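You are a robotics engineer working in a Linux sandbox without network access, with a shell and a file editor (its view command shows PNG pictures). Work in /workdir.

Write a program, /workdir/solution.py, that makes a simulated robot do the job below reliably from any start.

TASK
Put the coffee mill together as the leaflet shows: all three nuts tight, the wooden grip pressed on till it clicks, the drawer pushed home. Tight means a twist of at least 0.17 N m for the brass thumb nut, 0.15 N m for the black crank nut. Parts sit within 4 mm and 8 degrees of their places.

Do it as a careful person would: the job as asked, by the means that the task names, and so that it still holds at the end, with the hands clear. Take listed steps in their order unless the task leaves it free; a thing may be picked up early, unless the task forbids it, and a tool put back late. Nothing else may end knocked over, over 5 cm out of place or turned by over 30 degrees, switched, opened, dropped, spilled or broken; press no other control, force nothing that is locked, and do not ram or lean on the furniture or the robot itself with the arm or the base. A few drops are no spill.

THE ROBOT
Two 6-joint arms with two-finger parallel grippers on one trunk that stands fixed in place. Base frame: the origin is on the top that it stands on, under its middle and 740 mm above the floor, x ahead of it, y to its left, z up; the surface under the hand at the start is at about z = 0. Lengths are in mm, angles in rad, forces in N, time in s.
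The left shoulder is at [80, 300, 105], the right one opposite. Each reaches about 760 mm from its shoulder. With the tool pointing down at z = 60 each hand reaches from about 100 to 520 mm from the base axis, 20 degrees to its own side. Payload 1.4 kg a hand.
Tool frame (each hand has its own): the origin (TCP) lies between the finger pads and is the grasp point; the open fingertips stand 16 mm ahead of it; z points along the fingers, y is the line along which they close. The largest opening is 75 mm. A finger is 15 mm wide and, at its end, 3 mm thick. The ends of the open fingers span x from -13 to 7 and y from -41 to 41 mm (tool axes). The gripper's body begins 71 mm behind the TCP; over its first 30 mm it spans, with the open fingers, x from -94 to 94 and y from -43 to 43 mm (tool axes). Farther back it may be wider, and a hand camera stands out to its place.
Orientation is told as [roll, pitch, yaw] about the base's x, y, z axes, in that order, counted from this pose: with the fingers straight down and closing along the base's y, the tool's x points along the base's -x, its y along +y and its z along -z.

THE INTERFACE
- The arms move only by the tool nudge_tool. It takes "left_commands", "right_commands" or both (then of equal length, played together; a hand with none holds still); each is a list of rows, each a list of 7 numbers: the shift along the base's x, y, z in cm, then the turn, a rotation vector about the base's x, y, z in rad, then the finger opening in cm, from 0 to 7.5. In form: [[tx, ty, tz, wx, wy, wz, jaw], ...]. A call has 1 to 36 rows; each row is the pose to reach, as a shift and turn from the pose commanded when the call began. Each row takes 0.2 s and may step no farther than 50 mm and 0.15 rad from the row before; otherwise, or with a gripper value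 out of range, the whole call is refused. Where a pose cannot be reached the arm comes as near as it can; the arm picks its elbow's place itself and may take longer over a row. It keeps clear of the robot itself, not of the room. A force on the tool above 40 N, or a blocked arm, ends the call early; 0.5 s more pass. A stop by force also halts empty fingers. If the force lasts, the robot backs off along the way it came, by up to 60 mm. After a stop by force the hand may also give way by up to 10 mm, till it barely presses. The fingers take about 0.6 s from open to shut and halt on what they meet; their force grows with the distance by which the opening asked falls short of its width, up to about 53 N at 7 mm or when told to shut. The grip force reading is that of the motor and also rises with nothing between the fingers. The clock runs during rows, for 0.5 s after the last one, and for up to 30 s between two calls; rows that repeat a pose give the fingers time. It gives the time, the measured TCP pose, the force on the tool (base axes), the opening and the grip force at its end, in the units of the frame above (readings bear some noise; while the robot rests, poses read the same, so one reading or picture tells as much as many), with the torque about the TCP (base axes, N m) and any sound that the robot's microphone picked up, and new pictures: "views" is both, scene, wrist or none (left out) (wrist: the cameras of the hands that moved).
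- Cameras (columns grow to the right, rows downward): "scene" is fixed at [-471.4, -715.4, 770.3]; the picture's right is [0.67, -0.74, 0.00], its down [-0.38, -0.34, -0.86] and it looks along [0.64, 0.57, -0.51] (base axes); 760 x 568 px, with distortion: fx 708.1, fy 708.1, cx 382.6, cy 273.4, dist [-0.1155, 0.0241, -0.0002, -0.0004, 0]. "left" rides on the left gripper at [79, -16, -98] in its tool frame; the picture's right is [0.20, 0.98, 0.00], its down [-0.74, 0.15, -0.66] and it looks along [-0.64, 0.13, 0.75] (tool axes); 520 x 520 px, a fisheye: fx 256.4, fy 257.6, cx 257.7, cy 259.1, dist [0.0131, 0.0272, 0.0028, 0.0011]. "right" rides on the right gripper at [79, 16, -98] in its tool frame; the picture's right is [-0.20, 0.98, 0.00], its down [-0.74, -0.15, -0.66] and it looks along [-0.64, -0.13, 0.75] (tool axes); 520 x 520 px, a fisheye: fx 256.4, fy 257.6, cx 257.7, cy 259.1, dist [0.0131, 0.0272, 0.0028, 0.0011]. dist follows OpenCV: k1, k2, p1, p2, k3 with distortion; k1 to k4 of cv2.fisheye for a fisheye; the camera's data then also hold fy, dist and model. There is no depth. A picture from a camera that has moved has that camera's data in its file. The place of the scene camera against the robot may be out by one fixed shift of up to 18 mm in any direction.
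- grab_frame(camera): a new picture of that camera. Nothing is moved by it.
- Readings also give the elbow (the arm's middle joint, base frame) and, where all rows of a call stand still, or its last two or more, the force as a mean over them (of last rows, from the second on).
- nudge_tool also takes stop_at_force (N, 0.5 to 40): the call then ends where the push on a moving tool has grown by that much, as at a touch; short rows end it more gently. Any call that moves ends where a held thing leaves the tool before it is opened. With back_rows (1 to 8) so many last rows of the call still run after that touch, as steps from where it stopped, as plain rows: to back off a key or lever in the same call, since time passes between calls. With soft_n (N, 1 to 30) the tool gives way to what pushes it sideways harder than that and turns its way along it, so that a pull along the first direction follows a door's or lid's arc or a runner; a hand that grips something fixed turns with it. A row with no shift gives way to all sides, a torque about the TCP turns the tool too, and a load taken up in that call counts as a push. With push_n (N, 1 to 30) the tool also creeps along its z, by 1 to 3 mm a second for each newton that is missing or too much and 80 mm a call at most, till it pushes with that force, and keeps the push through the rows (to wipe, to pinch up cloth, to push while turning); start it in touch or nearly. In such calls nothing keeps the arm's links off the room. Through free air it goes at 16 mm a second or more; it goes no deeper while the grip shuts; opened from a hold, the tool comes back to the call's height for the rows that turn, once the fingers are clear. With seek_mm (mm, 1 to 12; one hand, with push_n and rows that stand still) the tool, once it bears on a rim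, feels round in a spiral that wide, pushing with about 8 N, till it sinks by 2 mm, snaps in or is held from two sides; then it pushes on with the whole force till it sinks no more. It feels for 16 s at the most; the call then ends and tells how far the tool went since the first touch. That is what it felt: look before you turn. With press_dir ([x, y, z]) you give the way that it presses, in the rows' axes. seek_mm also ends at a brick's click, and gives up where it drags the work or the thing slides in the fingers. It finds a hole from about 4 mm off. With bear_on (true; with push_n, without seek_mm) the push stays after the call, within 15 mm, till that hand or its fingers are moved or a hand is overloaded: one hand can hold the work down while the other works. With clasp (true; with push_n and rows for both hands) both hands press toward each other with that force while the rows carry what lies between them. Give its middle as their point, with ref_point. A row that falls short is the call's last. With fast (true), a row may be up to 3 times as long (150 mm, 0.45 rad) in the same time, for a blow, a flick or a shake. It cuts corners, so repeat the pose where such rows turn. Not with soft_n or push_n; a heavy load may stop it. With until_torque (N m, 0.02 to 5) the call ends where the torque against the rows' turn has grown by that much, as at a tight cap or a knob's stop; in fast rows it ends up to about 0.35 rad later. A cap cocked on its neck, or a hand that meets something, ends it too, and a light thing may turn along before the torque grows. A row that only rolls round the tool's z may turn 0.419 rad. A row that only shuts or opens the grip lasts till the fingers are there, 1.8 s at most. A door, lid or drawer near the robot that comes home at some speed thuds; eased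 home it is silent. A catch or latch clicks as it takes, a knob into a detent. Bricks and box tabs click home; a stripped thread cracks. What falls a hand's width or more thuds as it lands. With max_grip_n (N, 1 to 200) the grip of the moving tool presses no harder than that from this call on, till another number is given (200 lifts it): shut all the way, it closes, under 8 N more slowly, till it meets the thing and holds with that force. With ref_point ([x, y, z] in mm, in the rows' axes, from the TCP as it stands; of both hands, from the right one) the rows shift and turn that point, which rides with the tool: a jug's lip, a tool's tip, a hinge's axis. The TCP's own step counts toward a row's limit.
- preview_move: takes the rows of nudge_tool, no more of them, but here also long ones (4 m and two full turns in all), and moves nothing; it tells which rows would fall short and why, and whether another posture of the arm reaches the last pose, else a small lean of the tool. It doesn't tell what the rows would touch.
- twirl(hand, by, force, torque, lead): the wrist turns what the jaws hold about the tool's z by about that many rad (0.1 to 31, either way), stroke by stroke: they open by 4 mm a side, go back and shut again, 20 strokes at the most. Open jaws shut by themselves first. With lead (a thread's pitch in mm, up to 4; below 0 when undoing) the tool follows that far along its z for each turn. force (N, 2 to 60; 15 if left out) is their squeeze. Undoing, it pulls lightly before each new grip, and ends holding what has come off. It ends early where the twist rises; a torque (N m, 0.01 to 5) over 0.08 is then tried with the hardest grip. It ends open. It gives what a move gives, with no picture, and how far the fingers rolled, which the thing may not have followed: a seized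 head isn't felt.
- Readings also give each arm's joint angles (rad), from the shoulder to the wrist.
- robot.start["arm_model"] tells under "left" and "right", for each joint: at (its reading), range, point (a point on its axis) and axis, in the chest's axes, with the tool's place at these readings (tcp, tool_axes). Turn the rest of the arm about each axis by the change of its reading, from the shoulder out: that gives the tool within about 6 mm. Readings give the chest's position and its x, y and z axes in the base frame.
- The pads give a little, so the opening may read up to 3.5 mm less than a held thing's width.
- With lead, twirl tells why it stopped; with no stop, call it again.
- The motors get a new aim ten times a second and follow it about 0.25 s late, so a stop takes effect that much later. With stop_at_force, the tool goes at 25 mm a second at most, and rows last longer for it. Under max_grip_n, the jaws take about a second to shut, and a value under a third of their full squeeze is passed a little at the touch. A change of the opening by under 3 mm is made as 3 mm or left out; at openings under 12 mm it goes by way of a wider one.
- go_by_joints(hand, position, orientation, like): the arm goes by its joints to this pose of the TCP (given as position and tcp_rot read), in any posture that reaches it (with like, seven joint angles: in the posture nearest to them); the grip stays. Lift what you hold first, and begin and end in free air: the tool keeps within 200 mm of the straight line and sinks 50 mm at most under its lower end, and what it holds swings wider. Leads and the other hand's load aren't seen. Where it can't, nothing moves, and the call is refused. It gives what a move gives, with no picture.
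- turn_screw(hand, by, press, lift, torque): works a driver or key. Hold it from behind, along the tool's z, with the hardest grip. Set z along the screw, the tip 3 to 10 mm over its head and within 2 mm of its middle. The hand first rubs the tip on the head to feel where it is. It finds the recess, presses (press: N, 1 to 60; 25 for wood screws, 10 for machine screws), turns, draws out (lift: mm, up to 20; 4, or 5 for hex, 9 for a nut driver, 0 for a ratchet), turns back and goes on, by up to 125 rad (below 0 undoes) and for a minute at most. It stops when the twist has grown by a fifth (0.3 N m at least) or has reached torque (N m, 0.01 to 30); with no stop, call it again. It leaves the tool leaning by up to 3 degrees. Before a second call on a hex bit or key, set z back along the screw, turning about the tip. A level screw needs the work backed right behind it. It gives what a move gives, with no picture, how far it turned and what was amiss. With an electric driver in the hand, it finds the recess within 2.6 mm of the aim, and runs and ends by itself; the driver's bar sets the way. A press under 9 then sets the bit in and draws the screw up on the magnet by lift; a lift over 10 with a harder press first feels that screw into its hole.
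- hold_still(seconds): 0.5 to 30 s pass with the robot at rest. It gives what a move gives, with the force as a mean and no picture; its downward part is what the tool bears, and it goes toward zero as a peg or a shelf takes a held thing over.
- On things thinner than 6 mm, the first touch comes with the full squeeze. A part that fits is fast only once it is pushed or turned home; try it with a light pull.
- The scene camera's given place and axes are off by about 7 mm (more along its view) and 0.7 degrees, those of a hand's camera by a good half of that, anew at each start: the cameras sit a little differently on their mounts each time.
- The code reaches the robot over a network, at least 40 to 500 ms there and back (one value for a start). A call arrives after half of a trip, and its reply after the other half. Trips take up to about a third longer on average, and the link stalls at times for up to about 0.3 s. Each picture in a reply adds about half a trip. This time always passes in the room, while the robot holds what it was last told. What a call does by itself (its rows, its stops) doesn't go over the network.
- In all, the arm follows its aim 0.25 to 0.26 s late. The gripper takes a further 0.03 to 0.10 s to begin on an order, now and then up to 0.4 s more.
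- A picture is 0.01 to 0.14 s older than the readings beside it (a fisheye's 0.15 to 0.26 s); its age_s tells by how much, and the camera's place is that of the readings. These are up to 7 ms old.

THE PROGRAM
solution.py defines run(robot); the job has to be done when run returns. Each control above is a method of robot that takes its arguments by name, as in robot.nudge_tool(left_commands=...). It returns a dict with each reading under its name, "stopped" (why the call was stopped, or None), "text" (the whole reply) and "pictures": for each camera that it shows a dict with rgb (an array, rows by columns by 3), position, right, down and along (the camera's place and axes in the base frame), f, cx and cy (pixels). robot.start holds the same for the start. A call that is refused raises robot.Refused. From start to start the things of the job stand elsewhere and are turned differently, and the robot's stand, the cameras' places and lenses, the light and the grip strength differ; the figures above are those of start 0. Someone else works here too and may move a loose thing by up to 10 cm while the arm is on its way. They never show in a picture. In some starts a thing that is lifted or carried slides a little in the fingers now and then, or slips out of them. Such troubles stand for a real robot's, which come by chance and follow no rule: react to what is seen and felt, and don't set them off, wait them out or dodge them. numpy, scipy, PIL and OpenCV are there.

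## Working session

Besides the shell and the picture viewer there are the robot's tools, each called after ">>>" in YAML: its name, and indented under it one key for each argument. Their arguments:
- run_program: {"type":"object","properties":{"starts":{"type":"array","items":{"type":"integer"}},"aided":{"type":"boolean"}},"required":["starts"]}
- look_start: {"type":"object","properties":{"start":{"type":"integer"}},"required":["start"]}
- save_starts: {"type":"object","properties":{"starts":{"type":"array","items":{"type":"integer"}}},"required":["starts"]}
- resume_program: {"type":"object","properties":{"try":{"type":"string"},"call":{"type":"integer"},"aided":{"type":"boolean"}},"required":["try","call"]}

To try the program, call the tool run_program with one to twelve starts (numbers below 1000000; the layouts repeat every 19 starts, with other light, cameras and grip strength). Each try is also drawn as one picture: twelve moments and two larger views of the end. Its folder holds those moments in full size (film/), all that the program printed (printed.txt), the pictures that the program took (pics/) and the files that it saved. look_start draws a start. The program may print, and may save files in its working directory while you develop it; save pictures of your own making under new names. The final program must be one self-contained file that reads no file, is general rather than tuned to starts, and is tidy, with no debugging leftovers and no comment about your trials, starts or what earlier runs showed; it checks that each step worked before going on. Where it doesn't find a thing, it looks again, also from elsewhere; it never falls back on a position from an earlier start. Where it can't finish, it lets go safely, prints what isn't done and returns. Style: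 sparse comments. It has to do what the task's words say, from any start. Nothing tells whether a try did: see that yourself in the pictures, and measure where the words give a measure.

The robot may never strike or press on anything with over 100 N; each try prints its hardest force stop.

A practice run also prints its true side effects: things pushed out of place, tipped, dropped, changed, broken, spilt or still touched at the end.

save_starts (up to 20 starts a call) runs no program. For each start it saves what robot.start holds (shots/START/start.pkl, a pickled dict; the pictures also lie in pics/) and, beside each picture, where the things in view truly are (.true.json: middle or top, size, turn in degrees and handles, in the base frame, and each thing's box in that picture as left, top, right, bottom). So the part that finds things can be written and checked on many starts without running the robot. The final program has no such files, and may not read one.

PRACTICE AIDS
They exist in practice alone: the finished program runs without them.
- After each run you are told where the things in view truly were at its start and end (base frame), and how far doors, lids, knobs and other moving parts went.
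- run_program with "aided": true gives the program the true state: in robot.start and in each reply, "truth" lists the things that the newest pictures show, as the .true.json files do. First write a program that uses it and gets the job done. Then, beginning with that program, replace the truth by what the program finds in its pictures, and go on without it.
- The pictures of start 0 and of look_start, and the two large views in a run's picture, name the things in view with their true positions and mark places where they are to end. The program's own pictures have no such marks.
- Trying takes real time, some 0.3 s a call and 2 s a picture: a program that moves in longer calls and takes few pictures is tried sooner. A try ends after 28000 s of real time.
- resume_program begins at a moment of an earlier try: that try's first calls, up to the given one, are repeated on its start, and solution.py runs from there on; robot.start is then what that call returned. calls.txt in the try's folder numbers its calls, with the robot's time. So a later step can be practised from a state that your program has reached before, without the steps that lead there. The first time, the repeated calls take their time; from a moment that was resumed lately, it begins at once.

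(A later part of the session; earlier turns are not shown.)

```bash
cd /workdir/dev; cat kin.py cam.py solids.py view.py
```

```text
import numpy as np
import cv2
from collections import namedtuple
from functools import lru_cache
from numpy.linalg import inv
from scipy.spatial import ConvexHull
from scipy.spatial.transform import Rotation

UP = np.array([0.0, 0.0, 1.0])
DOWN = np.diag([-1.0, 1.0, -1.0])
WRIST_TO_TCP = np.array([44.0, 0.0, 166.3])
Q_LOW = np.array([-2.5, -1.5, 0.06, -1.53, -1.5, -2.05])
Q_HIGH = np.array([2.5, 2.03, 3.0, 1.53, 1.5, 2.05])


def vec(*a):
    return np.array(a, float)


def unit(v):
    return v / np.linalg.norm(v)


def rot(w):
    return cv2.Rodrigues(np.asarray(w, float))[0]


def rotvec(R):
    return Rotation.from_matrix(R).as_rotvec()


def rx(a):
    c, s = np.cos(a), np.sin(a)
    return np.array([[1, 0, 0], [0, c, -s], [0, s, c]])


def ry(a):
    c, s = np.cos(a), np.sin(a)
    return np.array([[c, 0, s], [0, 1, 0], [-s, 0, c]])


def rz(a):
    c, s = np.cos(a), np.sin(a)
    return np.array([[c, -s, 0], [s, c, 0], [0, 0, 1]])


def wrap(a, period=2 * np.pi):
    return (a + period / 2) % period - period / 2


def pose(R=np.eye(3), p=(0, 0, 0)):
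    T = np.eye(4)
    T[:3, :3], T[:3, 3] = R, p
    return T


def apply(T, pts):
    return np.asarray(pts, float) @ T[:3, :3].T + T[:3, 3]


def heading_of(T):
    return np.arctan2(T[1, 0], T[0, 0])


def shoulder(side):
    return vec(60, 300 if side == 'left' else -300, 105)


def forward(side, q):
    A = rz(q[0])
    elbow = shoulder(side) + A @ (vec(20, 0, 0) + ry(q[1]) @ vec(0, 0, 264))
    pitch = elbow + A @ ry(q[1] + q[2]) @ vec(-60, 0, 245)
    B = A @ ry(q[1] + q[2] + q[3])
    R = B @ rx(q[4]) @ rz(q[5])
    return pose(R, pitch + 74 * B[:, 2] + R @ WRIST_TO_TCP)


def inverse(side, T):
    R = T[:3, :3]
    w = T[:3, 3] - R @ WRIST_TO_TCP - shoulder(side)
    q1 = np.arctan2(w[1], w[0])
    L = rz(-q1) @ R
    q5 = -np.arcsin(np.clip(L[1, 2], -1, 1))
    s = np.arctan2(L[0, 2], L[2, 2]) % (2 * np.pi)
    q6 = np.arctan2(L[1, 0], L[1, 1])
    r, z = np.hypot(w[0], w[1]) - 20 - 74 * np.sin(s), w[2] - 74 * np.cos(s)
    a, b = 264.0, np.hypot(60, 245)
    c = (r * r + z * z - a * a - b * b) / (2 * a * b)
    if abs(c) > 0.995:
        return None
    bend = np.arccos(c)
    q2 = np.arctan2(r, z) - np.arctan2(b * np.sin(bend), a + b * c)
    q3 = bend + np.arctan2(60, 245)
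    return vec(q1, q2, q3, s - q2 - q3, q5, q6)


def margin(q):
    return -9.0 if q is None else min((q - Q_LOW).min(), (Q_HIGH - q).min())


def hand_frame(yaw, tilt=0.0, roll=0.0):
    return rz(yaw) @ ry(-tilt) @ DOWN @ rz(roll)


def read_pose(r, side):
    return pose(Rotation.from_euler('xyz', r[side + '_tcp_rot']).as_matrix() @ DOWN, r[side + '_position'])


def read_joints(r, side):
    a = r[side + '_joint angles']
    s = -1 if side == 'left' else 1
    return vec(s * a[0], a[1], a[3], a[4], s * (a[5] - np.pi / 2), s * a[6])
class Lens:
    def __init__(self, pic):
        self.f = vec(pic['f'], pic.get('fy', pic['f']))
        self.c = vec(pic['cx'], pic['cy'])
        self.k = np.array(pic.get('dist', np.zeros(5)), float)
        self.fisheye = pic.get('model') == 'fisheye'

    def radius(self, t):
        k, t2 = self.k, t * t
        return t * (1 + t2 * (k[0] + t2 * (k[1] + t2 * (k[2] + t2 * k[3]))))

    def project(self, P):
        P = np.asarray(P, float)
        if self.fisheye:
            r = np.maximum(np.hypot(P[..., 0], P[..., 1]), 1e-9)
            xy = P[..., :2] * (self.radius(np.arctan2(r, P[..., 2])) / r)[..., None]
        else:
            xy = P[..., :2] / np.maximum(P[..., 2:], 1e-3)
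            r2 = np.minimum((xy * xy).sum(-1, keepdims=True), 1.5)
            xy = xy * (1 + r2 * (self.k[0] + r2 * self.k[1]))
        return xy * self.f + self.c

    def rays(self, uv):
        xy = (np.asarray(uv, float) - self.c) / self.f
        d = np.maximum(np.hypot(xy[..., 0], xy[..., 1]), 1e-9)
        t = d.copy()
        for _ in range(12):
            t = t * d / (self.radius(t) if self.fisheye else t * (1 + t * t * (self.k[0] + t * t * self.k[1])))
        if not self.fisheye:
            t = np.arctan(t)
        return np.concatenate([xy * (np.sin(t) / d)[..., None], np.cos(t)[..., None]], -1)


def camera_pose(pic):
    R = np.array([pic['right'], pic['down'], pic['along']], float).T
    u, _, vt = np.linalg.svd(R)
    return pose(u @ vt, pic['position'])
class Lathe:
    """Solid of revolution about z; the (r, z) outline runs anticlockwise."""

    def __init__(self, outline, at=(0, 0, 0), R=np.eye(3)):
        self.T = pose(R, at)
        self.Ti = inv(self.T)
        self.a = np.array(outline, float)
        self.d = np.roll(self.a, -1, 0) - self.a
        self.length = np.linalg.norm(self.d, axis=1)
        self.n = np.c_[self.d[:, 1], -self.d[:, 0]] / self.length[:, None]
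        self.crease = (self.n * np.roll(self.n, 1, 0)).sum(1) < 0.85
        self.low = self.a[:, 1].min() - 1
        grid = np.zeros((int((self.a[:, 1].max() - self.low + 2) * 4), int(self.a[:, 0].max() * 4 + 8)), np.uint8)
        cv2.fillPoly(grid, [np.round((self.a - [0, self.low]) * 64).astype(np.int32)], 1, shift=4)
        self.grid = cv2.erode(grid, np.ones((5, 5), np.uint8)) > 0
        ring = np.arange(16) * np.pi / 8
        self.corners = apply(self.T, [(r * np.cos(t), r * np.sin(t), z) for r, z in self.a for t in ring])

    def inside(self, P):
        P = apply(self.Ti, P)
        h, w = self.grid.shape
        i = np.clip((P[..., 2] - self.low) * 4 + 0.5, 0, h - 1).astype(int)
        j = np.minimum(np.hypot(P[..., 0], P[..., 1]) * 4 + 0.5, w - 1).astype(int)
        return self.grid[i, j]

    def edges(self, eye, step):
        """Edge samples seen from the eye: points, tangents, kinds (0 none, 1 crease, 2 contour)."""
        e = apply(self.Ti, eye)
        rho, phi = np.hypot(e[0], e[1]) + 1e-6, np.arctan2(e[1], e[0])
        offset = self.n[:, 1] * (e[2] - self.a[:, 1]) - self.n[:, 0] * self.a[:, 0]
        i, u = spread(np.where(self.a[:, 0] > 0.1, np.maximum(2 * np.pi * self.a[:, 0] / step, 10), 0))
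        t = phi + 2 * np.pi * u
        here = self.n[i, 0] * rho * np.cos(t - phi) + offset[i] > 0
        last = self.n[i - 1, 0] * rho * np.cos(t - phi) + offset[i - 1] > 0
        P = [np.c_[self.a[i, 0] * np.cos(t), self.a[i, 0] * np.sin(t), self.a[i, 1]]]
        D = [np.c_[-np.sin(t), np.cos(t), 0 * t]]
        kind = [np.where(here != last, 2, here & self.crease[i])]
        wall = (np.abs(self.n[:, 0]) > 0.05) & (self.a[:, 0] + self.d[:, 0] / 2 > 0.1)
        i, u = spread(np.where(wall, self.length / step + 0.5, 0))
        c = -offset[i] / (self.n[i, 0] * rho)
        r, z = (self.a[i] + self.d[i] * u[:, None]).T
        dr, dz = (self.d[i] / self.length[i, None]).T
        for sign in (-1, 1):
            t = phi + sign * np.arccos(np.clip(c, -1, 1))
            P.append(np.c_[r * np.cos(t), r * np.sin(t), z])
            D.append(np.c_[dr * np.cos(t), dr * np.sin(t), dz])
            kind.append(2 * ((np.abs(c) < 1) & (self.n[i, 0] > 0)))
        return apply(self.T, np.vstack(P)), np.vstack(D) @ self.T[:3, :3].T, np.concatenate(kind)


class Hull:
    """Convex solid spanned by its corners."""

    def __init__(self, corners):
        self.corners = np.array(corners, float)
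        hull = ConvexHull(self.corners)
        self.planes = np.unique(hull.equations.round(5), axis=0)
        ends, faces = [], []
        for f, around in enumerate(hull.neighbors):
            for k, g in enumerate(around):
                if g > f and hull.equations[f, :3] @ hull.equations[g, :3] < 0.9999:
                    ends.append(sorted(np.delete(hull.simplices[f], k)))
                    faces.append(hull.equations[[f, g]])
        order = sorted(range(len(ends)), key=ends.__getitem__)
        ends, self.faces = self.corners[np.array(ends)[order]], np.array(faces)[order]
        self.a, self.d = ends[:, 0], ends[:, 1] - ends[:, 0]
        self.length = np.linalg.norm(self.d, axis=1)
        self.crease = (self.faces[:, 0, :3] * self.faces[:, 1, :3]).sum(1) < 0.85

    def inside(self, P):
        return (P @ self.planes[:, :3].T + self.planes[:, 3]).max(-1) < -0.35

    def edges(self, eye, step):
        front = self.faces[..., :3] @ eye + self.faces[..., 3] > 0
        kind = np.where(front[:, 0] != front[:, 1], 2, front[:, 0] & self.crease)
        i, u = spread(self.length / step + 0.5)
        kind = np.minimum(kind[i], self.limit[i, (u * 40).astype(int)])
        return self.a[i] + self.d[i] * u[:, None], self.d[i] / self.length[i, None], kind

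    def join(self, shape):
        """Drops edges that run flush into a neighbouring solid."""
        P = self.a[:, None] + self.d[:, None] * ((np.arange(40) + 0.5) / 40)[:, None]
        n, m = 0.7 * self.faces[:, None, 0, :3], 0.7 * self.faces[:, None, 1, :3]
        covered = shape.inside(P + n - m) | shape.inside(P - n + m)
        self.limit = np.where(covered, shape.inside(P + n + m), 2)


def spread(counts):
    counts = counts.astype(int)
    i = np.repeat(np.arange(len(counts)), counts)
    return i, (np.arange(len(i)) - (np.cumsum(counts) - counts)[i] + 0.5) / counts[i]


def box(x0, x1, y0, y1, z0, z1):
    return Hull([(x, y, z) for x in (x0, x1) for y in (y0, y1) for z in (z0, z1)])


def tube(inner, outer, z0, z1, at=(0, 0, 0)):
    return Lathe([(inner, z0), (outer, z0), (outer, z1), (inner, z1)], at)


class Shape:
    def __init__(self, *solids):
        self.solids = solids
        self.corners = np.vstack([s.corners for s in solids])
        self.low, self.high = self.corners.min(0), self.corners.max(0)
        self.middle = (self.low + self.high) / 2
        self.radius = np.linalg.norm(self.corners - self.middle, axis=1).max()
        self.bounds = [(s.corners.min(0) - 0.5, s.corners.max(0) + 0.5) for s in solids]
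        self.steps = [round(np.linalg.norm(high - low) / 45, 1) for low, high in self.bounds]
        for s in solids:
            if isinstance(s, Hull):
                s.join(self)

    def inside(self, P):
        flat = P.reshape(-1, 3)
        hit = np.zeros(len(flat), bool)
        for s, (low, high) in zip(self.solids, self.bounds):
            near = np.flatnonzero((flat[:, 2] > low[2]) & (flat[:, 2] < high[2]))
            near = near[((flat[near] > low) & (flat[near] < high)).all(1)]
            if len(near):
                hit[near] |= s.inside(flat[near])
        return hit.reshape(P.shape[:-1])

    def hides(self, P, eye):
        """Which points are hidden from the eye by this shape (both in its frame)."""
        far = np.linalg.norm(eye - P, axis=1)
        ray = (eye - P) / far[:, None]
        ray[np.abs(ray) < 1e-6] = 1e-6
        a, b = (self.low - P) / ray, (self.high - P) / ray
        t0, t1 = np.maximum(np.minimum(a, b).max(1), 0.7), np.minimum(np.maximum(a, b).min(1), far)
        hidden, k = np.zeros(len(P), bool), np.flatnonzero(t1 > t0)
        if len(k):
            u = np.linspace(0, 1, int(min(14 + (t1 - t0).max() / 2, 60))) ** 1.5
            t = t0[k, None] + (t1 - t0)[k, None] * u
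            hidden[k] = self.inside(P[k, None] + ray[k, None] * t[..., None]).any(1)
        return hidden

    def all_edges(self, eye, step):
        found = [s.edges(eye, max(step, least)) for s, least in zip(self.solids, self.steps)]
        return [np.concatenate(a) for a in zip(*found)]

    def edges(self, eye, step):
        P, D, kind = self.all_edges(eye, step)
        k = np.flatnonzero(kind)
        k = k[~self.hides(P[k], eye)]
        return P[k], D[k], kind[k], k
class View:
    """A picture with its lens, its camera pose and its colour gradients."""

    def __init__(self, pic, C=None):
        self.lens = Lens(pic)
        self.C = camera_pose(pic) if C is None else C
        self.rgb = np.asarray(pic['rgb'])[..., :3].astype(np.float32)
        smooth = cv2.GaussianBlur(self.rgb, (0, 0), 0.8)
        self.gx = cv2.Sobel(smooth, -1, 1, 0, scale=0.125)
        self.gy = cv2.Sobel(smooth, -1, 0, 1, scale=0.125)
        self.level = cv2.GaussianBlur(smooth.mean(2), (0, 0), 1.5) + 25
        h, w = self.level.shape
        y, x = np.mgrid[:h, :w]
        self.valid = (x > 2) & (y > 2) & (x < w - 3) & (y < h - 3)
        if self.lens.fisheye:
            self.valid &= np.hypot(x - w / 2, y - h / 2) < 0.555 * w
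        self.depth = np.where(self.valid, 1e4, 0).astype(np.float32)
        self.depth[372:] = 0
        self.log = np.log(smooth + 4)
        self.screens, self.materials = [], None

    def on_plane(self, uv, z):
        rays = self.lens.rays(uv) @ self.C[:3, :3].T
        return self.C[:3, 3] + rays * (z - self.C[2, 3]) / np.minimum(rays[..., 2:], -1e-3)

    def balance(self, table):
        """Sets the colours against that of the table top, which it measures if enough of it is in view."""
        uv = np.argwhere(self.valid[::5, ::5])[:, ::-1] * 5
        x, y, _ = self.on_plane(uv, 0).T
        colour = self.log[uv[:, 1], uv[:, 0]][(np.abs(x - 290) < 290) & (np.abs(y) < 600)]
        green = colour[(colour[:, 1] - colour[:, 0] > 0.09) & (colour[:, 1] > 3.9)]
        if len(green) > 250:
            table = np.median(green[green[:, 1] > np.percentile(green[:, 1], 30)], 0)
        r, g, b = (self.log - np.float32(table)).transpose(2, 0, 1)
        self.colour = np.dstack([r - g, b - g, g])
        return table

    def mask_hand(self, mount, gap):
        """Notes for each pixel how far the camera sees before its own hand is in the way."""
        top, bottom = 180, 366
        y, x = np.mgrid[top:bottom:2, :self.depth.shape[1]:2]
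        rays = self.lens.rays(np.stack([x, y], -1) + 0.5) @ mount[:3, :3].T
        near = np.full(x.shape, 1e4, np.float32)
        for sign in (1, -1):
            eye, ray = mount[:3, 3] * [1, sign, 1] - [0, gap / 2, 0], rays * [1, sign, 1]
            for part in FINGER.solids:
                slope = ray @ part.planes[:, :3].T + 1e-9
                t = (0.6 - part.planes[:, 3] - part.planes[:, :3] @ eye) / slope
                enter, leave = np.where(slope < 0, t, 0).max(-1), np.where(slope > 0, t, 1e4).min(-1)
                near = np.where(enter < leave, np.minimum(near, enter + 3), near)
        near = cv2.erode(np.kron(near, np.ones((2, 2))).astype(np.float32), np.ones((3, 3), np.uint8))
        self.depth[top:bottom] = np.minimum(self.depth[top:bottom], near[:, :self.depth.shape[1]])
        self.depth[bottom:] = 0
        self.valid = self.depth > 1e3

    def sees(self, uv, far=1e3):
        h, w = self.depth.shape
        row, col = np.clip(uv[..., 1] + 0.5, 0, h - 1).astype(int), np.clip(uv[..., 0] + 0.5, 0, w - 1).astype(int)
        return self.depth[row, col] > far

    def pixels(self, P):
        return self.lens.project(apply(inv(self.C), P))

    def outline(self, shape, T, others=(), px=3.0):
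        """Visible edge samples of a shape whose pose in the camera's frame is T."""
        eye = inv(T)[:3, 3]
        step = px * np.linalg.norm(eye - shape.middle) / self.lens.f[0]
        P, D, kind, index = shape.edges(eye, step)
        Q = apply(T, P)
        uv = self.lens.project(Q)
        along = self.lens.project(Q + 0.1 * D @ T[:3, :3].T) - uv
        size = np.linalg.norm(along, axis=1)
        far = np.linalg.norm(Q, axis=1)
        keep = self.sees(uv, far) & (Q[:, 2] > 5) & (size * far > 0.03 * self.lens.f[0])
        for other, U in [*others, *self.screens]:
            if other is not shape and keep.any():
                Ui = inv(U)
                keep[keep] = ~other.hides(apply(Ui, Q[keep]), Ui[:3, 3])
        along = along[keep] / size[keep, None]
        return Outline(P[keep], uv[keep], np.c_[-along[:, 1], along[:, 0]], kind[keep], far[keep], index[keep], step)

    def across(self, uv, normal):
        """Gradient across the edge, and how far it stands out as an edge of that direction (0 to 1)."""
        gx, gy = sample(self.gx, uv), sample(self.gy, uv)
        nx, ny = normal[..., :1], normal[..., 1:]
        g2, t2 = ((gx * nx + gy * ny) ** 2).sum(-1), ((gy * nx - gx * ny) ** 2).sum(-1)
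        contrast = g2 / (0.055 * sample(self.level, uv)) ** 2
        return np.sqrt(g2), contrast / (1 + contrast) * (g2 / (g2 + t2 + 1e-6)) ** 3

    def peaks(self, line, reach):
        s = np.arange(-reach - 1.0, reach + 2)
        uv = line.uv[:, None] + line.normal[:, None] * s[:, None]
        g, quality = self.across(uv, line.normal[:, None])
        a, b, c = g[:, :-2], g[:, 1:-1], g[:, 2:]
        top = (b > a) & (b >= c) & self.sees(uv[:, 1:-1], line.far[:, None])
        place = s[1:-1] + np.where(top, 0.5 * (a - c) / np.minimum(a - 2 * b + c, -1e-6), 0)
        return place, top * quality[:, 1:-1] * np.sqrt(b / (g.max(1, keepdims=True) + 1e-6))


Outline = namedtuple('Outline', 'points uv normal kind far index step')
Fit = namedtuple('Fit', 'x cov score seen')


def sample(image, uv):
    flat = np.ascontiguousarray(uv, np.float32).reshape(-1, 2)
    if not len(flat):
        return np.zeros(uv.shape[:-1] + image.shape[2:], np.float32)
    grid = np.resize(flat, (-(-len(flat) // 256), 256, 2))
    out = cv2.remap(image, grid, None, cv2.INTER_LINEAR, borderMode=cv2.BORDER_REPLICATE)
    return out.reshape((-1,) + image.shape[2:])[:len(flat)].reshape(uv.shape[:-1] + image.shape[2:])


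def moved(T, x, about=None):
    """T shifted by x[:3] and turned by x[3:] about a point (outer axes)."""
    R, c = rot(x[3:6]), T[:3, 3] if about is None else about
    return pose(R @ T[:3, :3], R @ (T[:3, 3] - c) + c + x[:3])


def match(place, quality, shift, width):
    gap = place - shift[:, None]
    w = quality * np.exp(-0.5 * (gap / width) ** 2)
    total = w.sum(1)
    return (w * place).sum(1) / (total + 1e-9), total / (total + 0.2), total


def fit(items, poses, prior, x=None, reaches=(7, 4, 2, 2)):
    """Edge fit of the (view, shape) items; poses(x) gives their poses in the cameras' frames."""
    prior = np.asarray(prior, float)
    info = np.diag(prior ** -2.0) if prior.ndim == 1 else np.linalg.inv(prior)
    n = len(info)
    x = np.zeros(n) if x is None else np.array(x, float)
    H, score, seen = info, np.zeros(len(items)), np.zeros(len(items), int)
    for reach in reaches:
        Ts, nudged = poses(x), [poses(x + 1e-4 * e) for e in np.eye(n)]
        J, found, owner, weight = [], [], [], []
        for k, (view, shape) in enumerate(items):
            others = [(s, T) for (v, s), T in zip(items, Ts) if v is view]
            line = view.outline(shape, Ts[k], others)
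            dT = np.array([U[k][:3] for U in nudged])
            uv = view.lens.project(line.points @ dT[:, :, :3].transpose(0, 2, 1) + dT[:, None, :, 3])
            J.append(((uv - line.uv) * line.normal).sum(-1).T / 1e-4)
            found.append(view.peaks(line, reach))
            owner.append(np.full(len(line.uv), k))
            weight.append(np.where(line.kind == 2, 1.0, 0.4))
        J, owner, weight = np.vstack(J), np.concatenate(owner), np.concatenate(weight)
        place, quality = (np.vstack(a) for a in zip(*found))
        dx = np.zeros(n)
        for width in np.geomspace(max(reach / 1.6, 1.0), max(reach / 4, 0.7), 8):
            target, w, _ = match(place, quality, J @ dx, width)
            w = w * weight / (2.5 * width ** 2)
            H = info + J.T @ (J * w[:, None])
            dx = np.linalg.solve(H, J.T @ (w * target) - info @ x)
        x = x + dx
        support = np.minimum(match(place, quality, J @ dx, 0.8)[2], 1)
        seen = np.bincount(owner, minlength=len(items))
        score = np.bincount(owner, support * weight, len(items)) / (np.bincount(owner, weight, len(items)) + 1e-6)
    return Fit(x, np.linalg.inv(H), score, seen)
```

```bash
cd /workdir/dev; cat parts.py arm.py
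```

```text
def loft(*sections):
    corners = [[(x, y, z) for x in (far, near) for y in (inner, outer)] for z, far, near, inner, outer in sections]
    return Shape(*(Hull(a + b) for a, b in zip(corners, corners[1:])))


def stepped(bore, neck, step, radius, height):
    return Shape(Lathe([(bore, 0), (neck, 0), (neck, step), (radius, step), (radius, height), (bore, height)]))


FINGER = loft((13.5, -2.05, 7.87, -0.59, 2.27), (10.8, -7.0, 6.96, -0.43, 3.37), (-11.85, -29.2, 6.96, 0.89, 7.38),
              (-54.1, -66.1, 6.96, 3.36, 24.9), (-62.0, -74.1, 6.96, 3.82, 24.9))
STUDS = [vec(47, 47, 0), vec(-47, -47, 0)]
TOP = 83.9
BOARD = 8.0

SHAPES = dict(
    board=Shape(box(-120, 120, -100, 100, 0, BOARD)),
    leaflet=Shape(Hull([(x, y + d, z) for x in (-210, 210) for y, z in ((-96.5, 0), (37, 265)) for d in (0, 3)]),
                  box(-210, 210, -95, 96.5, 0, 2)),
    dish=Shape(Lathe([(0, 0), (18, 0), (26, 20), (23.5, 20), (17, 4), (0, 4)]),
               Lathe([(17.5 * np.sin(a), 22 - 17.5 * np.cos(a)) for a in np.linspace(0, np.pi, 13)])),
    body=Shape(
        box(-66.7, 66.7, -66.7, 66.7, 0, 11.9), box(-57.2, -29.2, -57.2, 57.2, 11, 73.4),
        box(29.2, 57.2, -57.2, 57.2, 11, 73.4), box(-56, 56, -56.6, 56.6, 50.6, 73.4), box(-56, 56, 49, 56.6, 11, 72),
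        box(-64.9, 64.9, -64.9, 64.9, 72.4, TOP), tube(23.1, 25.7, TOP, 87.6), tube(15.2, 15.25, TOP, TOP + 0.05),
        *(tube(0, 2.85, TOP - 1, 96, s) for s in STUDS)),
    ring=Shape(Lathe([(14.6, 0), (21.7, 0), (21.7, 16), (18.3, 16)])),
    spindle=Shape(
        Lathe([(0, 0), (3, 0), (3, 15), (13.5, 15), (13.5, 26.5), (5.4, 42.2), (4.9, 42.2), (4.9, 88.3), (0, 88.3)]),
        box(-3.25, 3.25, -3.25, 3.25, 87.3, 98.5), tube(0, 2.9, 97.5, 110.2)),
    cup=Shape(tube(14.8, 17.9, BOARD, 33)),
    hopper=Shape(
        Lathe([(26.8, 0), (29.75, 0), (29.75, 16.8), (24.15, 21.7), (29.2, 34.8), (30.4, 52.1), (27.65, 52.1),
               (26.7, 34.8), (18.3, 21.7), (26.8, 15.8)]), tube(8.35, 11.8, 46, 50.1),
        *(s for g in (-1, 1) for s in (box(g * 28, g * 60.5, -8.8, 8.8, 0.6, 4.7), box(g * 11, g * 28.6, -2.8, 2.8, 46, 49.3),
                                       tube(3.6, 10.9, 0.6, 4.7, (g * 66.5, 0, 0))))),
    nut=stepped(3.1, 7.15, 7.1, 12.2, 18.5),
    bush=stepped(5.1, 7.95, 8.65, 11.95, 16.5),
    cover=Shape(Lathe([(12.8, 0), (30.4, 0), (30.4, 3.25), (17.7, 3.25), (17.7, 12.6), (12.8, 12.6)])),
    crank=Shape(
        box(-10, -3.25, -10, 10, 0, 12.2), box(3.25, 10, -10, 10, 0, 12.2), box(-10, 10, -10, -3.25, 0, 12.2),
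        box(-10, 10, 3.25, 10, 0, 12.2), box(9, 81, -5.7, 5.7, 4.5, 9), tube(0, 8.9, 4.1, 11, (85.2, 0, 0)),
        tube(0, 3.95, 10, 28.2, (85.2, 0, 0))),
    washer=Shape(tube(4.2, 10.75, 0, 2.8)),
    cap=Shape(Lathe([(0, 12), (3.1, 12), (3.1, 0), (7.8, 0), (7.8, 10.8), (14, 10.8), (14, 19.9), (12.6, 21.6),
                     (9.3, 23.1), (0, 23.6)])),
    grip=Shape(Lathe([(0, 18), (4.4, 18), (4.4, 0), (8.75, 0), (9.6, 6.5), (13.2, 17), (14.4, 24.5), (13.6, 29.5),
                      (11.3, 33), (7.5, 35.2), (0, 35.8)])),
    drawer=Shape(
        box(-27.7, -24.4, -1, 95.5, 0.5, 36.8), box(24.4, 27.7, -1, 95.5, 0.5, 36.8), box(-27.7, 27.7, 92.2, 95.5, 0.5, 36.8),
        box(-27.7, 27.7, -1, 2.5, 0.5, 36.8), box(-27.7, 27.7, -1, 95.5, 0.5, 3.8), box(-37.7, 37.7, -7.1, 0, 0, 45.75),
        Lathe([(0, 0), (3, 0), (3, 11.7), (8.75, 11.7), (8.75, 19.5), (0, 19.5)], (0, -7.1, 22.5), rx(np.pi / 2))))


def block(x0, x1, y0, y1, z0, z1):
    return pose(p=((x0 + x1) / 2, (y0 + y1) / 2, (z0 + z1) / 2)), vec(x1 - x0, y1 - y0, z1 - z0) / 2, -1


def post(radius, z0, z1, x=0, y=0, bore=None):
    wall = radius if bore is None else (radius - bore) / 2
    return pose(p=(x, y, (z0 + z1) / 2)), vec(wall, 1e3, (z1 - z0) / 2), radius - wall


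BULK = dict(
    board=[block(-120, 120, -100, 100, 0, BOARD)],
    leaflet=[(pose(rx(-0.467), (0, -27, 132)), vec(212, 5, 150), -1), block(-210, 210, -97, 97, 0, 3)],
    dish=[post(27, 0, 21), post(18, 0, 40)],
    pegs=[post(5, 0, 20, -85, 55), block(45, 55, 47, 73, 0, 13), block(80, 90, -16, 16, 0, 16)],
    body=[block(-67.5, 67.5, -67.5, 67.5, 0, 12), block(-58, 58, -58, 58, 0, TOP), block(-65, 65, -65, 65, 72, TOP),
          post(26, TOP, 88), *(post(3, TOP, 97, *s[:2]) for s in STUDS)],
    ring=[post(22, 0, 16)], spindle=[post(13.5, 0, 35), post(5, 0, 88), post(4, 0, 111)], cup=[post(18, 0, 33)],
    hopper=[post(30.5, 0, 49.5), post(30.5, 40, 52, bore=27.5), block(-77.5, 77.5, -10, 10, 0, 5)],
    nut=[post(7.5, 0, 8), post(12.5, 7, 19)], bush=[post(8, 0, 9), post(12, 8.5, 17)],
    cover=[post(30.5, 0, 3.5), post(18, 0, 13)],
    crank=[block(-10, 10, -10, 10, 0, 12), block(0, 85, -6, 6, 4, 9), post(9, 4, 11, 85), post(4, 4, 29, 85)],
    washer=[post(11, 0, 3)], cap=[post(8, 0, 11), post(14, 11, 24)], grip=[post(10, 0, 10), post(14.5, 10, 36)],
    drawer=[block(-28, -24, 0, 96, 0, 37), block(24, 28, 0, 96, 0, 37), block(-28, 28, 20, 96, 0, 37), block(-28, 28, 0, 96, 0, 4),
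            block(-38, 38, -7, 0, 0, 46), block(-3, 3, -19, 0, 19, 25.5), block(-9, 9, -26.6, -18.8, 13, 31.3)])

# Each part's seat on the mill: its height, the heights above it at which the part must be lined up,
# and how far above it the part is let go.
Seat = namedtuple('Seat', 'height gates short')
SEATS = dict(
    ring=Seat(83.9, [4], 0), spindle=Seat(62, [38, 9], 0), hopper=Seat(83.5, [89, 44, 13], 0), nut=Seat(88.7, [8.3], 5.8),
    bush=Seat(125.8, [47, 25, 9], 0), cover=Seat(135.6, [37, 6], 0), crank=Seat(150.3, [22], 10), washer=Seat(162.5, [10], 4.5),
    cap=Seat(165.2, [7.8], 5.2), grip=Seat(11, [17], 8), drawer=Seat(12, [95.5], 42))
CRANK_ARM = 85.2
KNOB = vec(0, -26.6, 22.5)

LABELS = dict(ring='ring burr', spindle='spindle', hopper='hopper', nut='thumb nut', bush='bush', cover='cover', crank='crank',
              washer='washer', cap='crank nut', grip='wooden grip', drawer='drawer', body='mill', dish='dish')


def kind(name):
    return name.rstrip('12')


@lru_cache(None)
def load_balls(name):
    """Small balls along a carried thing's edges."""
    shape = SHAPES[name]
    P = np.vstack([shape.corners, shape.all_edges(vec(0, 0, 900), 6)[0]])
    P = P[np.unique(np.rint(P / (6 + shape.radius / 8)), axis=0, return_index=True)[1]]
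    return np.c_[P, np.full(len(P), 1.5)]


def placed(bulk, T):
    return [(T @ U, half, round_) for U, half, round_ in bulk]


class Obstacles:
    """Blocks, posts and tubes, with the clearance that they leave to a set of balls."""

    def __init__(self, items):
        self.items = list(items)
        frames = np.array([inv(U) for U, _, _ in self.items])
        self.R, self.t = frames[:, :3, :3], frames[:, :3, 3]
        self.half = np.array([h for _, h, _ in self.items])
        self.round = np.array([r for _, _, r in self.items])

    def distances(self, P, pick=slice(None)):
        L = np.abs(P @ self.R[pick].transpose(0, 2, 1) + self.t[pick, None])
        radius = self.round[pick]
        k = radius >= 0
        L[k, :, 0] = np.abs(np.hypot(L[k, :, 0], L[k, :, 1]) - radius[k, None])
        L -= self.half[pick, None]
        return np.linalg.norm(np.maximum(L, 0), axis=2) + np.minimum(L.max(2), 0)

    def clearance(self, balls, enough=40.0):
        low, high = balls[:, :3].min(0), balls[:, :3].max(0)
        reach = np.linalg.norm(high - low) / 2 + balls[:, 3].max() + enough
        near = self.distances(((low + high) / 2)[None])[:, 0] < reach
        return (self.distances(balls[:, :3], near) - balls[:, 3]).min(initial=enough)
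class Trouble(Exception):
    """A step did not go as planned."""


def finger_balls():
    z = vec(16, 11, -12, -54, -71)
    far, inner, outer = vec(-2, -7, -29, -66, -94), vec(0, 0, 1, 3.5, 4), vec(3, 3.5, 7.5, 25, 25)
    balls = []
    for h in (14.3, 9.5, 4, -2, -9, -17, -26, -36, -47, -59, -68):
        x0, y0, y1 = (np.interp(-h, -z, a) for a in (far, inner, outer))
        r = (y1 - y0) / 2
        for x in np.linspace(x0 + r, 7 - r * 0.8, int((7 - x0) / (r + 4)) + 1):
            balls.append((x, y0 + r, h, r))
    return np.array(balls)


FINGER_BALLS = finger_balls()
PALM_BALLS = np.array([(x, y, -84, 16) for x in (-72, -44, -14, -4) for y in (-48, -24, 0, 24, 48)]
                      + [(-44, 0, z, 35) for z in (-110, -140, -170)] + [(-80, 0, -112, 24)])
JOINT_PLAY = vec(2, 3, 3, 9, 8, 10) / 1000
JOINT_STIFFNESS = vec(200, 200, 220, 11, 10, 10)
CALIBRATION_SPREAD = np.r_[0.01, 0.01, [0.045] * 4, 14, 4, 7, [0.008] * 3, 0.003, 0.007, 0.01, 0.015, [1.0] * 3, [0.005] * 3]


def carry(T, balls):
    return np.c_[apply(T, balls[:, :3]), balls[:, 3]]


def hand_balls(gap, palm=PALM_BALLS):
    one = FINGER_BALLS + [0, gap / 2, 0, 0]
    return np.vstack([one, one * [1, -1, 1, 1], palm])


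def skeleton(side, q):
    """Points on the joints' axes and the axes, from the base out."""
    A, foot = rz(q[0]), shoulder(side)
    hub = foot + 20 * A[:, 0]
    elbow = hub + A @ ry(q[1]) @ vec(0, 0, 264)
    pitch = elbow + A @ ry(q[1] + q[2]) @ vec(-60, 0, 245)
    B = A @ ry(q[1] + q[2] + q[3])
    return np.array([foot, hub, elbow, pitch, pitch + 74 * B[:, 2]]), np.array([UP, A[:, 1], A[:, 1], A[:, 1], B[:, 0]])


def weight_torques(side, q):
    points, axes = skeleton(side, q)
    masses = vec(1.3, 1.0, 0.45, 1.1)
    middles = np.vstack([(points[1:4] + points[2:5]) / 2, apply(forward(side, q), (-38, 0, -120))])
    moments = np.cumsum((masses[:, None] * middles)[::-1], 0)[::-1] - np.cumsum(masses[::-1])[::-1, None] * points[1:]
    return 9.81e-3 * (moments[:, 0] * axes[1:, 1] - moments[:, 1] * axes[1:, 0])


def give(side, q, force):
    """How far the commands must lead the soft joints for the tool to push with a force."""
    points, axes = skeleton(side, q)
    T = forward(side, q)
    arms = T[:3, 3] - np.vstack([points, points[4]])
    return np.cross(np.vstack([axes, T[:3, 2]]), arms) @ force / 1000 / JOINT_STIFFNESS


def real_pose(side, q, theta, torques=None):
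    """Where the tool really is at these readings: joint offsets, base error, sag and tool error."""
    q = q + theta[:6]
    q[1:5] += theta[12:16] * (weight_torques(side, q - theta[:6]) if torques is None else torques)
    return moved(forward(side, q) @ pose(rot(theta[19:22]), theta[16:19]), theta[6:12], shoulder(side))


def apart(A, B):
    return np.linalg.norm(A[:3, 3] - B[:3, 3]), np.linalg.norm(rotvec(A[:3, :3] @ B[:3, :3].T))


def shifted(T, d):
    return pose(T[:3, :3], T[:3, 3] + d)


def change(A, B):
    return np.r_[B[:3, 3] - A[:3, 3], rotvec(B[:3, :3] @ A[:3, :3].T)]


class Arm:
    """One arm. All moves are made as changes from where the tool is read to be."""

    def __init__(self, robot, side, readings):
        self.robot, self.side, self.readings = robot, side, readings
        self.theta = np.zeros(len(CALIBRATION_SPREAD))
        pictures = readings['pictures']
        #D pictures = pictures if side in pictures else {side: dict(right=(1, 0, 0), down=(0, 1, 0), along=(0, 0, 1), position=(0, 0, 0))}
        self.mount = inv(read_pose(readings, side)) @ camera_pose(pictures[side])
        self.table = np.log([102, 125, 106])
        self.drift, self.lead, self.jaw = np.eye(4), np.zeros(6), 75.0
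        self.held, self.grasp, self.width = None, np.eye(4), 0.0
        self.reply, self.fresh, self.sounds, self.lost = readings, False, [], {}
        eye = vec(79, 16 if side == 'right' else -16, -98)
        self.palm = np.vstack([PALM_BALLS, [(*(eye + [4, 0, -8]), 24), (45, eye[1] * 0.7, -120, 12), (15, eye[1] * 0.4, -125, 12)]])

    def get(self, name):
        return self.readings[f'{self.side}_{name}']

    @property
    def q(self):
        q = inverse(self.side, read_pose(self.readings, self.side))
        return read_joints(self.readings, self.side) if q is None else q

    @property
    def tool(self):
        return self.real(self.q)

    @property
    def part(self):
        return self.tool @ inv(self.grasp)

    @property
    def gap(self):
        return self.get('finger_gap')

    def real(self, q):
        return self.drift @ real_pose(self.side, q, self.theta)

    def solve(self, T):
        """Joint readings at which the tool really is at T, or None."""
        th = self.theta
        base = self.drift @ moved(np.eye(4), th[6:12], shoulder(self.side))
        q = inverse(self.side, inv(base) @ T @ inv(pose(rot(th[19:22]), th[16:19])))
        if q is None:
            return None
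        q = q - th[:6]
        q[1:5] -= th[12:16] * weight_torques(self.side, q)
        return q

    def hand_balls(self, T, gap):
        return carry(T, hand_balls(gap, self.palm))

    def link_balls(self, q):
        p = skeleton(self.side, q)[0]
        return np.c_[np.vstack([np.linspace(p[2], p[3], 6), p[4:]]), [52, 42, 36, 34, 36, 42, 42]]

    def body_clearance(self, q, hand, obstacles):
        """How far the links keep from the obstacles, and the hand from its own arm."""
        p = skeleton(self.side, q)[0]
        spine = np.vstack([np.linspace(p[0] - [0, 0, 90], p[0], 4), np.linspace(p[1], p[2], 8)[:-2]])
        own = np.linalg.norm(hand[:, None, :3] - spine, axis=2) - hand[:, 3:] - np.r_[[52] * 5, [40] * 5]
        return min(own.min(), obstacles.clearance(self.link_balls(q)))

    def clearance(self, q, obstacles):
        T = self.real(q)
        hand = self.hand_balls(T, self.gap if self.held else self.jaw)
        if self.held:
            hand = np.vstack([hand, carry(T @ inv(self.grasp), load_balls(kind(self.held)))])
        return min(obstacles.clearance(hand), self.body_clearance(q, hand, obstacles))

    def bulk(self, q, gap):
        """The arm as an obstacle for the other one."""
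        p = skeleton(self.side, q)[0]
        balls = np.vstack([np.c_[np.linspace(p[1], p[2], 6), [44] * 6], self.link_balls(q), self.hand_balls(self.real(q), gap) + [0, 0, 0, 6]])
        return [post(r, z - r, z + r, x, y) for x, y, z, r in balls] + [post(55, 0, 150, *p[0, :2])]

    def play(self, changes, look=False, **options):
        """Runs changes of the commanded pose as rows. Returns why it stopped early, or None."""
        before, self.fresh = np.zeros(6), False
        for first in range(0, len(changes), 36):
            rows = [[*map(float, (x[:3] - before[:3]) / 10), *map(float, rotvec(rot(x[3:]) @ rot(-before[3:]))), float(self.jaw / 10)]
                    for x in changes[first:first + 36]]
            views = 'wrist' if look and first + 36 >= len(changes) else 'none'
            reply = self.robot.nudge_tool(**{self.side + '_commands': rows}, views=views, **options)
            self.readings.update(reply)
            self.reply = reply
            self.sounds.append(reply.get('heard') or '')
            if self.held and self.gap < self.width * 0.6:
                name, self.lost[self.held], self.held = self.held, self.part, None
                raise Trouble(f'the {LABELS[kind(name)]} slipped out of the fingers')
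            if reply['stopped'] or any('out of reach' in key for key in reply):
                return reply['stopped'] or 'out of reach'
            before = changes[first + len(rows) - 1]
        self.fresh = look
        return None

    def follow(self, path, look=False, push=None, **options):
        """Runs through joint readings, taking up each joint's play where it turns round.

        A path that ends in touch comes with the force to push with."""
        if min(map(margin, path), default=0) < -0.04:
            raise Trouble(f'the {self.side} arm cannot reach there')
        q, lead = self.q, self.lead
        #D q0 = q
        orders = [q + lead]
        for goal in [step for a, b in zip([q, *path], path) for step in self.between(a, b, 38, 0.12)]:
            lead, q = np.clip(lead + 8 * (goal - q), -JOINT_PLAY, JOINT_PLAY), goal
            orders.append(q + lead + (0 if push is None else give(self.side, q, push)))
        start = forward(self.side, orders[0])
        changes = [change(start, forward(self.side, q)) for a, b in zip(orders, orders[1:]) for q in self.between(a, b, 47, 0.145)]
        stop = self.play(changes + changes[-1:] * look, look, **options)
        slack = orders[-1] - self.q
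        #D _moves.append((_calls[0], self.side, np.array([q0, *path]), np.array(orders), self.q, self.lead, push, stop, options, self.held))
        self.lead = np.zeros(6) if stop else np.clip(slack, -JOINT_PLAY, JOINT_PLAY) if push is None else slack
        return stop

    def trace(self, poses, **options):
        return self.follow([self.solve(T) for T in poses], **options)

    def slide(self, T, stride=10.0, **options):
        """Moves straight to T. Returns why it stopped early, or None."""
        start = self.tool
        x = change(start, T)
        n = int(max(np.linalg.norm(x[:3]) / stride, np.linalg.norm(x[3:]) * 120 / min(stride, 14))) + 1
        return self.trace([moved(start, x * k / n) for k in range(1, n + 1)], **options)

    def line(self, T, stride=10.0, **options):
        stop = self.slide(T, stride, **options)
        if stop:
            raise Trouble(f'the {self.side} hand was stopped: {stop}')

    def settle(self, T, near=0.8, tries=3):
        for _ in range(tries):
            far, angle = apart(self.tool, T)
            if far > near or angle > 0.03:
                self.line(T)

    def swing(self, centre, angle, sink=0.0, step=0.11, **options):
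        """Turns the hand about the upright through a point."""
        start, n = self.tool, int(abs(angle) / step) + 1
        return self.trace([moved(start, vec(0, 0, -sink, 0, 0, angle) * k / n, centre) for k in range(1, n + 1)], **options)

    def stay(self, look=False, **options):
        return self.play([np.zeros(6)] * 2, look, **options)

    def hold(self, name, grasp):
        self.held, self.grasp, self.width = name, grasp, self.gap

    def bear(self, force, **options):
        """Builds up a push on what the tool touches, or takes it off."""
        return self.follow([self.q] * 2, push=force, **options)

    def release(self, room):
        if (np.abs(self.lead) > 1.5 * JOINT_PLAY).any():
            self.bear(None)
        self.held = None
        self.set_jaw(min(self.gap + 2 * room, 75))

    def set_jaw(self, opening, force=None, look=False):
        self.jaw = opening
        self.stay(look, **({'max_grip_n': force} if force else {}))

    def between(self, q0, q1, stride=35.0, swing=0.115):
        n = 1
        while True:
            path = np.linspace(q0, q1, n + 1)
            poses = [forward(self.side, q) for q in path]
            worst = max(max(d / stride, a / swing) for d, a in map(apart, poses, poses[1:]))
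            if worst <= 1:
                return list(path[1:])
            n = max(n + 1, int(n * worst))

    def route(self, goal, obstacles, room=14.0):
        """Joint waypoints to the goal that keep clear, or None."""
        start = self.q
        ends = [min(room, self.clearance(q, obstacles) - 1.5) for q in (start, goal)]
        places = [self.real(q)[:3, 3] for q in (start, goal)]

        def free(a, b):
            n = int(np.abs(b - a) @ [22, 22, 18, 14, 12, 8]) + 2
            for u in sorted(np.linspace(0, 1, n), key=lambda u: abs(u - 0.5)):
                q = a + (b - a) * u
                p = forward(self.side, q)[:3, 3]
                need = min(room, *(e + max(np.linalg.norm(p - c) - 25, 0) / 6 for e, c in zip(ends, places)))
                if self.clearance(q, obstacles) < need:
                    return False
            return True

        def raised(q, up):
            T = shifted(self.real(q), UP * up)
            for tilt in np.arange(0, 0.9, 0.1):
                high = self.solve(pose(rot(-tilt * rz(q[0])[:, 1]) @ T[:3, :3], T[:3, 3]))
                if margin(high) > 0:
                    return high
            return q

        if free(start, goal):
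            return [goal]
        for up0, up1 in ((40, 40), (90, 40), (40, 90), (90, 90), (150, 60), (60, 150), (150, 150), (220, 220)):
            a, b = raised(start, up0), raised(goal, up1)
            if free(start, a) and free(b, goal) and free(a, b):
                return [a, b, goal]
        random = np.random.default_rng(0)
        trees = [[[start]], [[goal]]]
        for k in range(300):
            mine, other = trees[k % 2], trees[1 - k % 2]
            base = mine[random.integers(len(mine))]
            q = raised(base[-1], random.uniform(0, 90)) + random.normal(size=6) * random.choice([0.03, 0.1, 0.3])
            if margin(q) > 0 and free(base[-1], q):
                mine.append(base + [q])
                near = min(other, key=lambda branch: np.abs(branch[-1] - q).sum())
                if free(q, near[-1]):
                    way = mine[-1] + near[::-1]
                    return (way if k % 2 == 0 else way[::-1])[1:]
        return None

    def travel(self, goal, obstacles, look=False):
        way = self.route(goal, obstacles) if margin(goal) > -0.04 else None
        if way is None:
            raise Trouble(f'there is no free way for the {self.side} arm')
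        path = [self.q]
        for q in way:
            path += self.between(path[-1], q)
        stop = self.follow(path[1:-1] + self.between(path[-2], goal, 12, 0.06), look)
        if stop:
            raise Trouble(f'the {self.side} arm was stopped on its way: {stop}')

    def snap(self):
        if not (self.fresh and self.side in self.readings['pictures']):
            self.stay(look=True)
        self.fresh = False
        return self.view()

    def view(self):
        view = View(self.readings['pictures'][self.side], self.tool @ self.mount)
        view.arm, view.q, view.gap = self, self.q, self.gap
        return view

    def prepare(self, view):
        view.C = self.real(view.q) @ self.mount
        view.mask_hand(self.mount, view.gap)
        self.table = view.balance(self.table)
        return view

    def picture(self):
        return self.prepare(self.snap())
```

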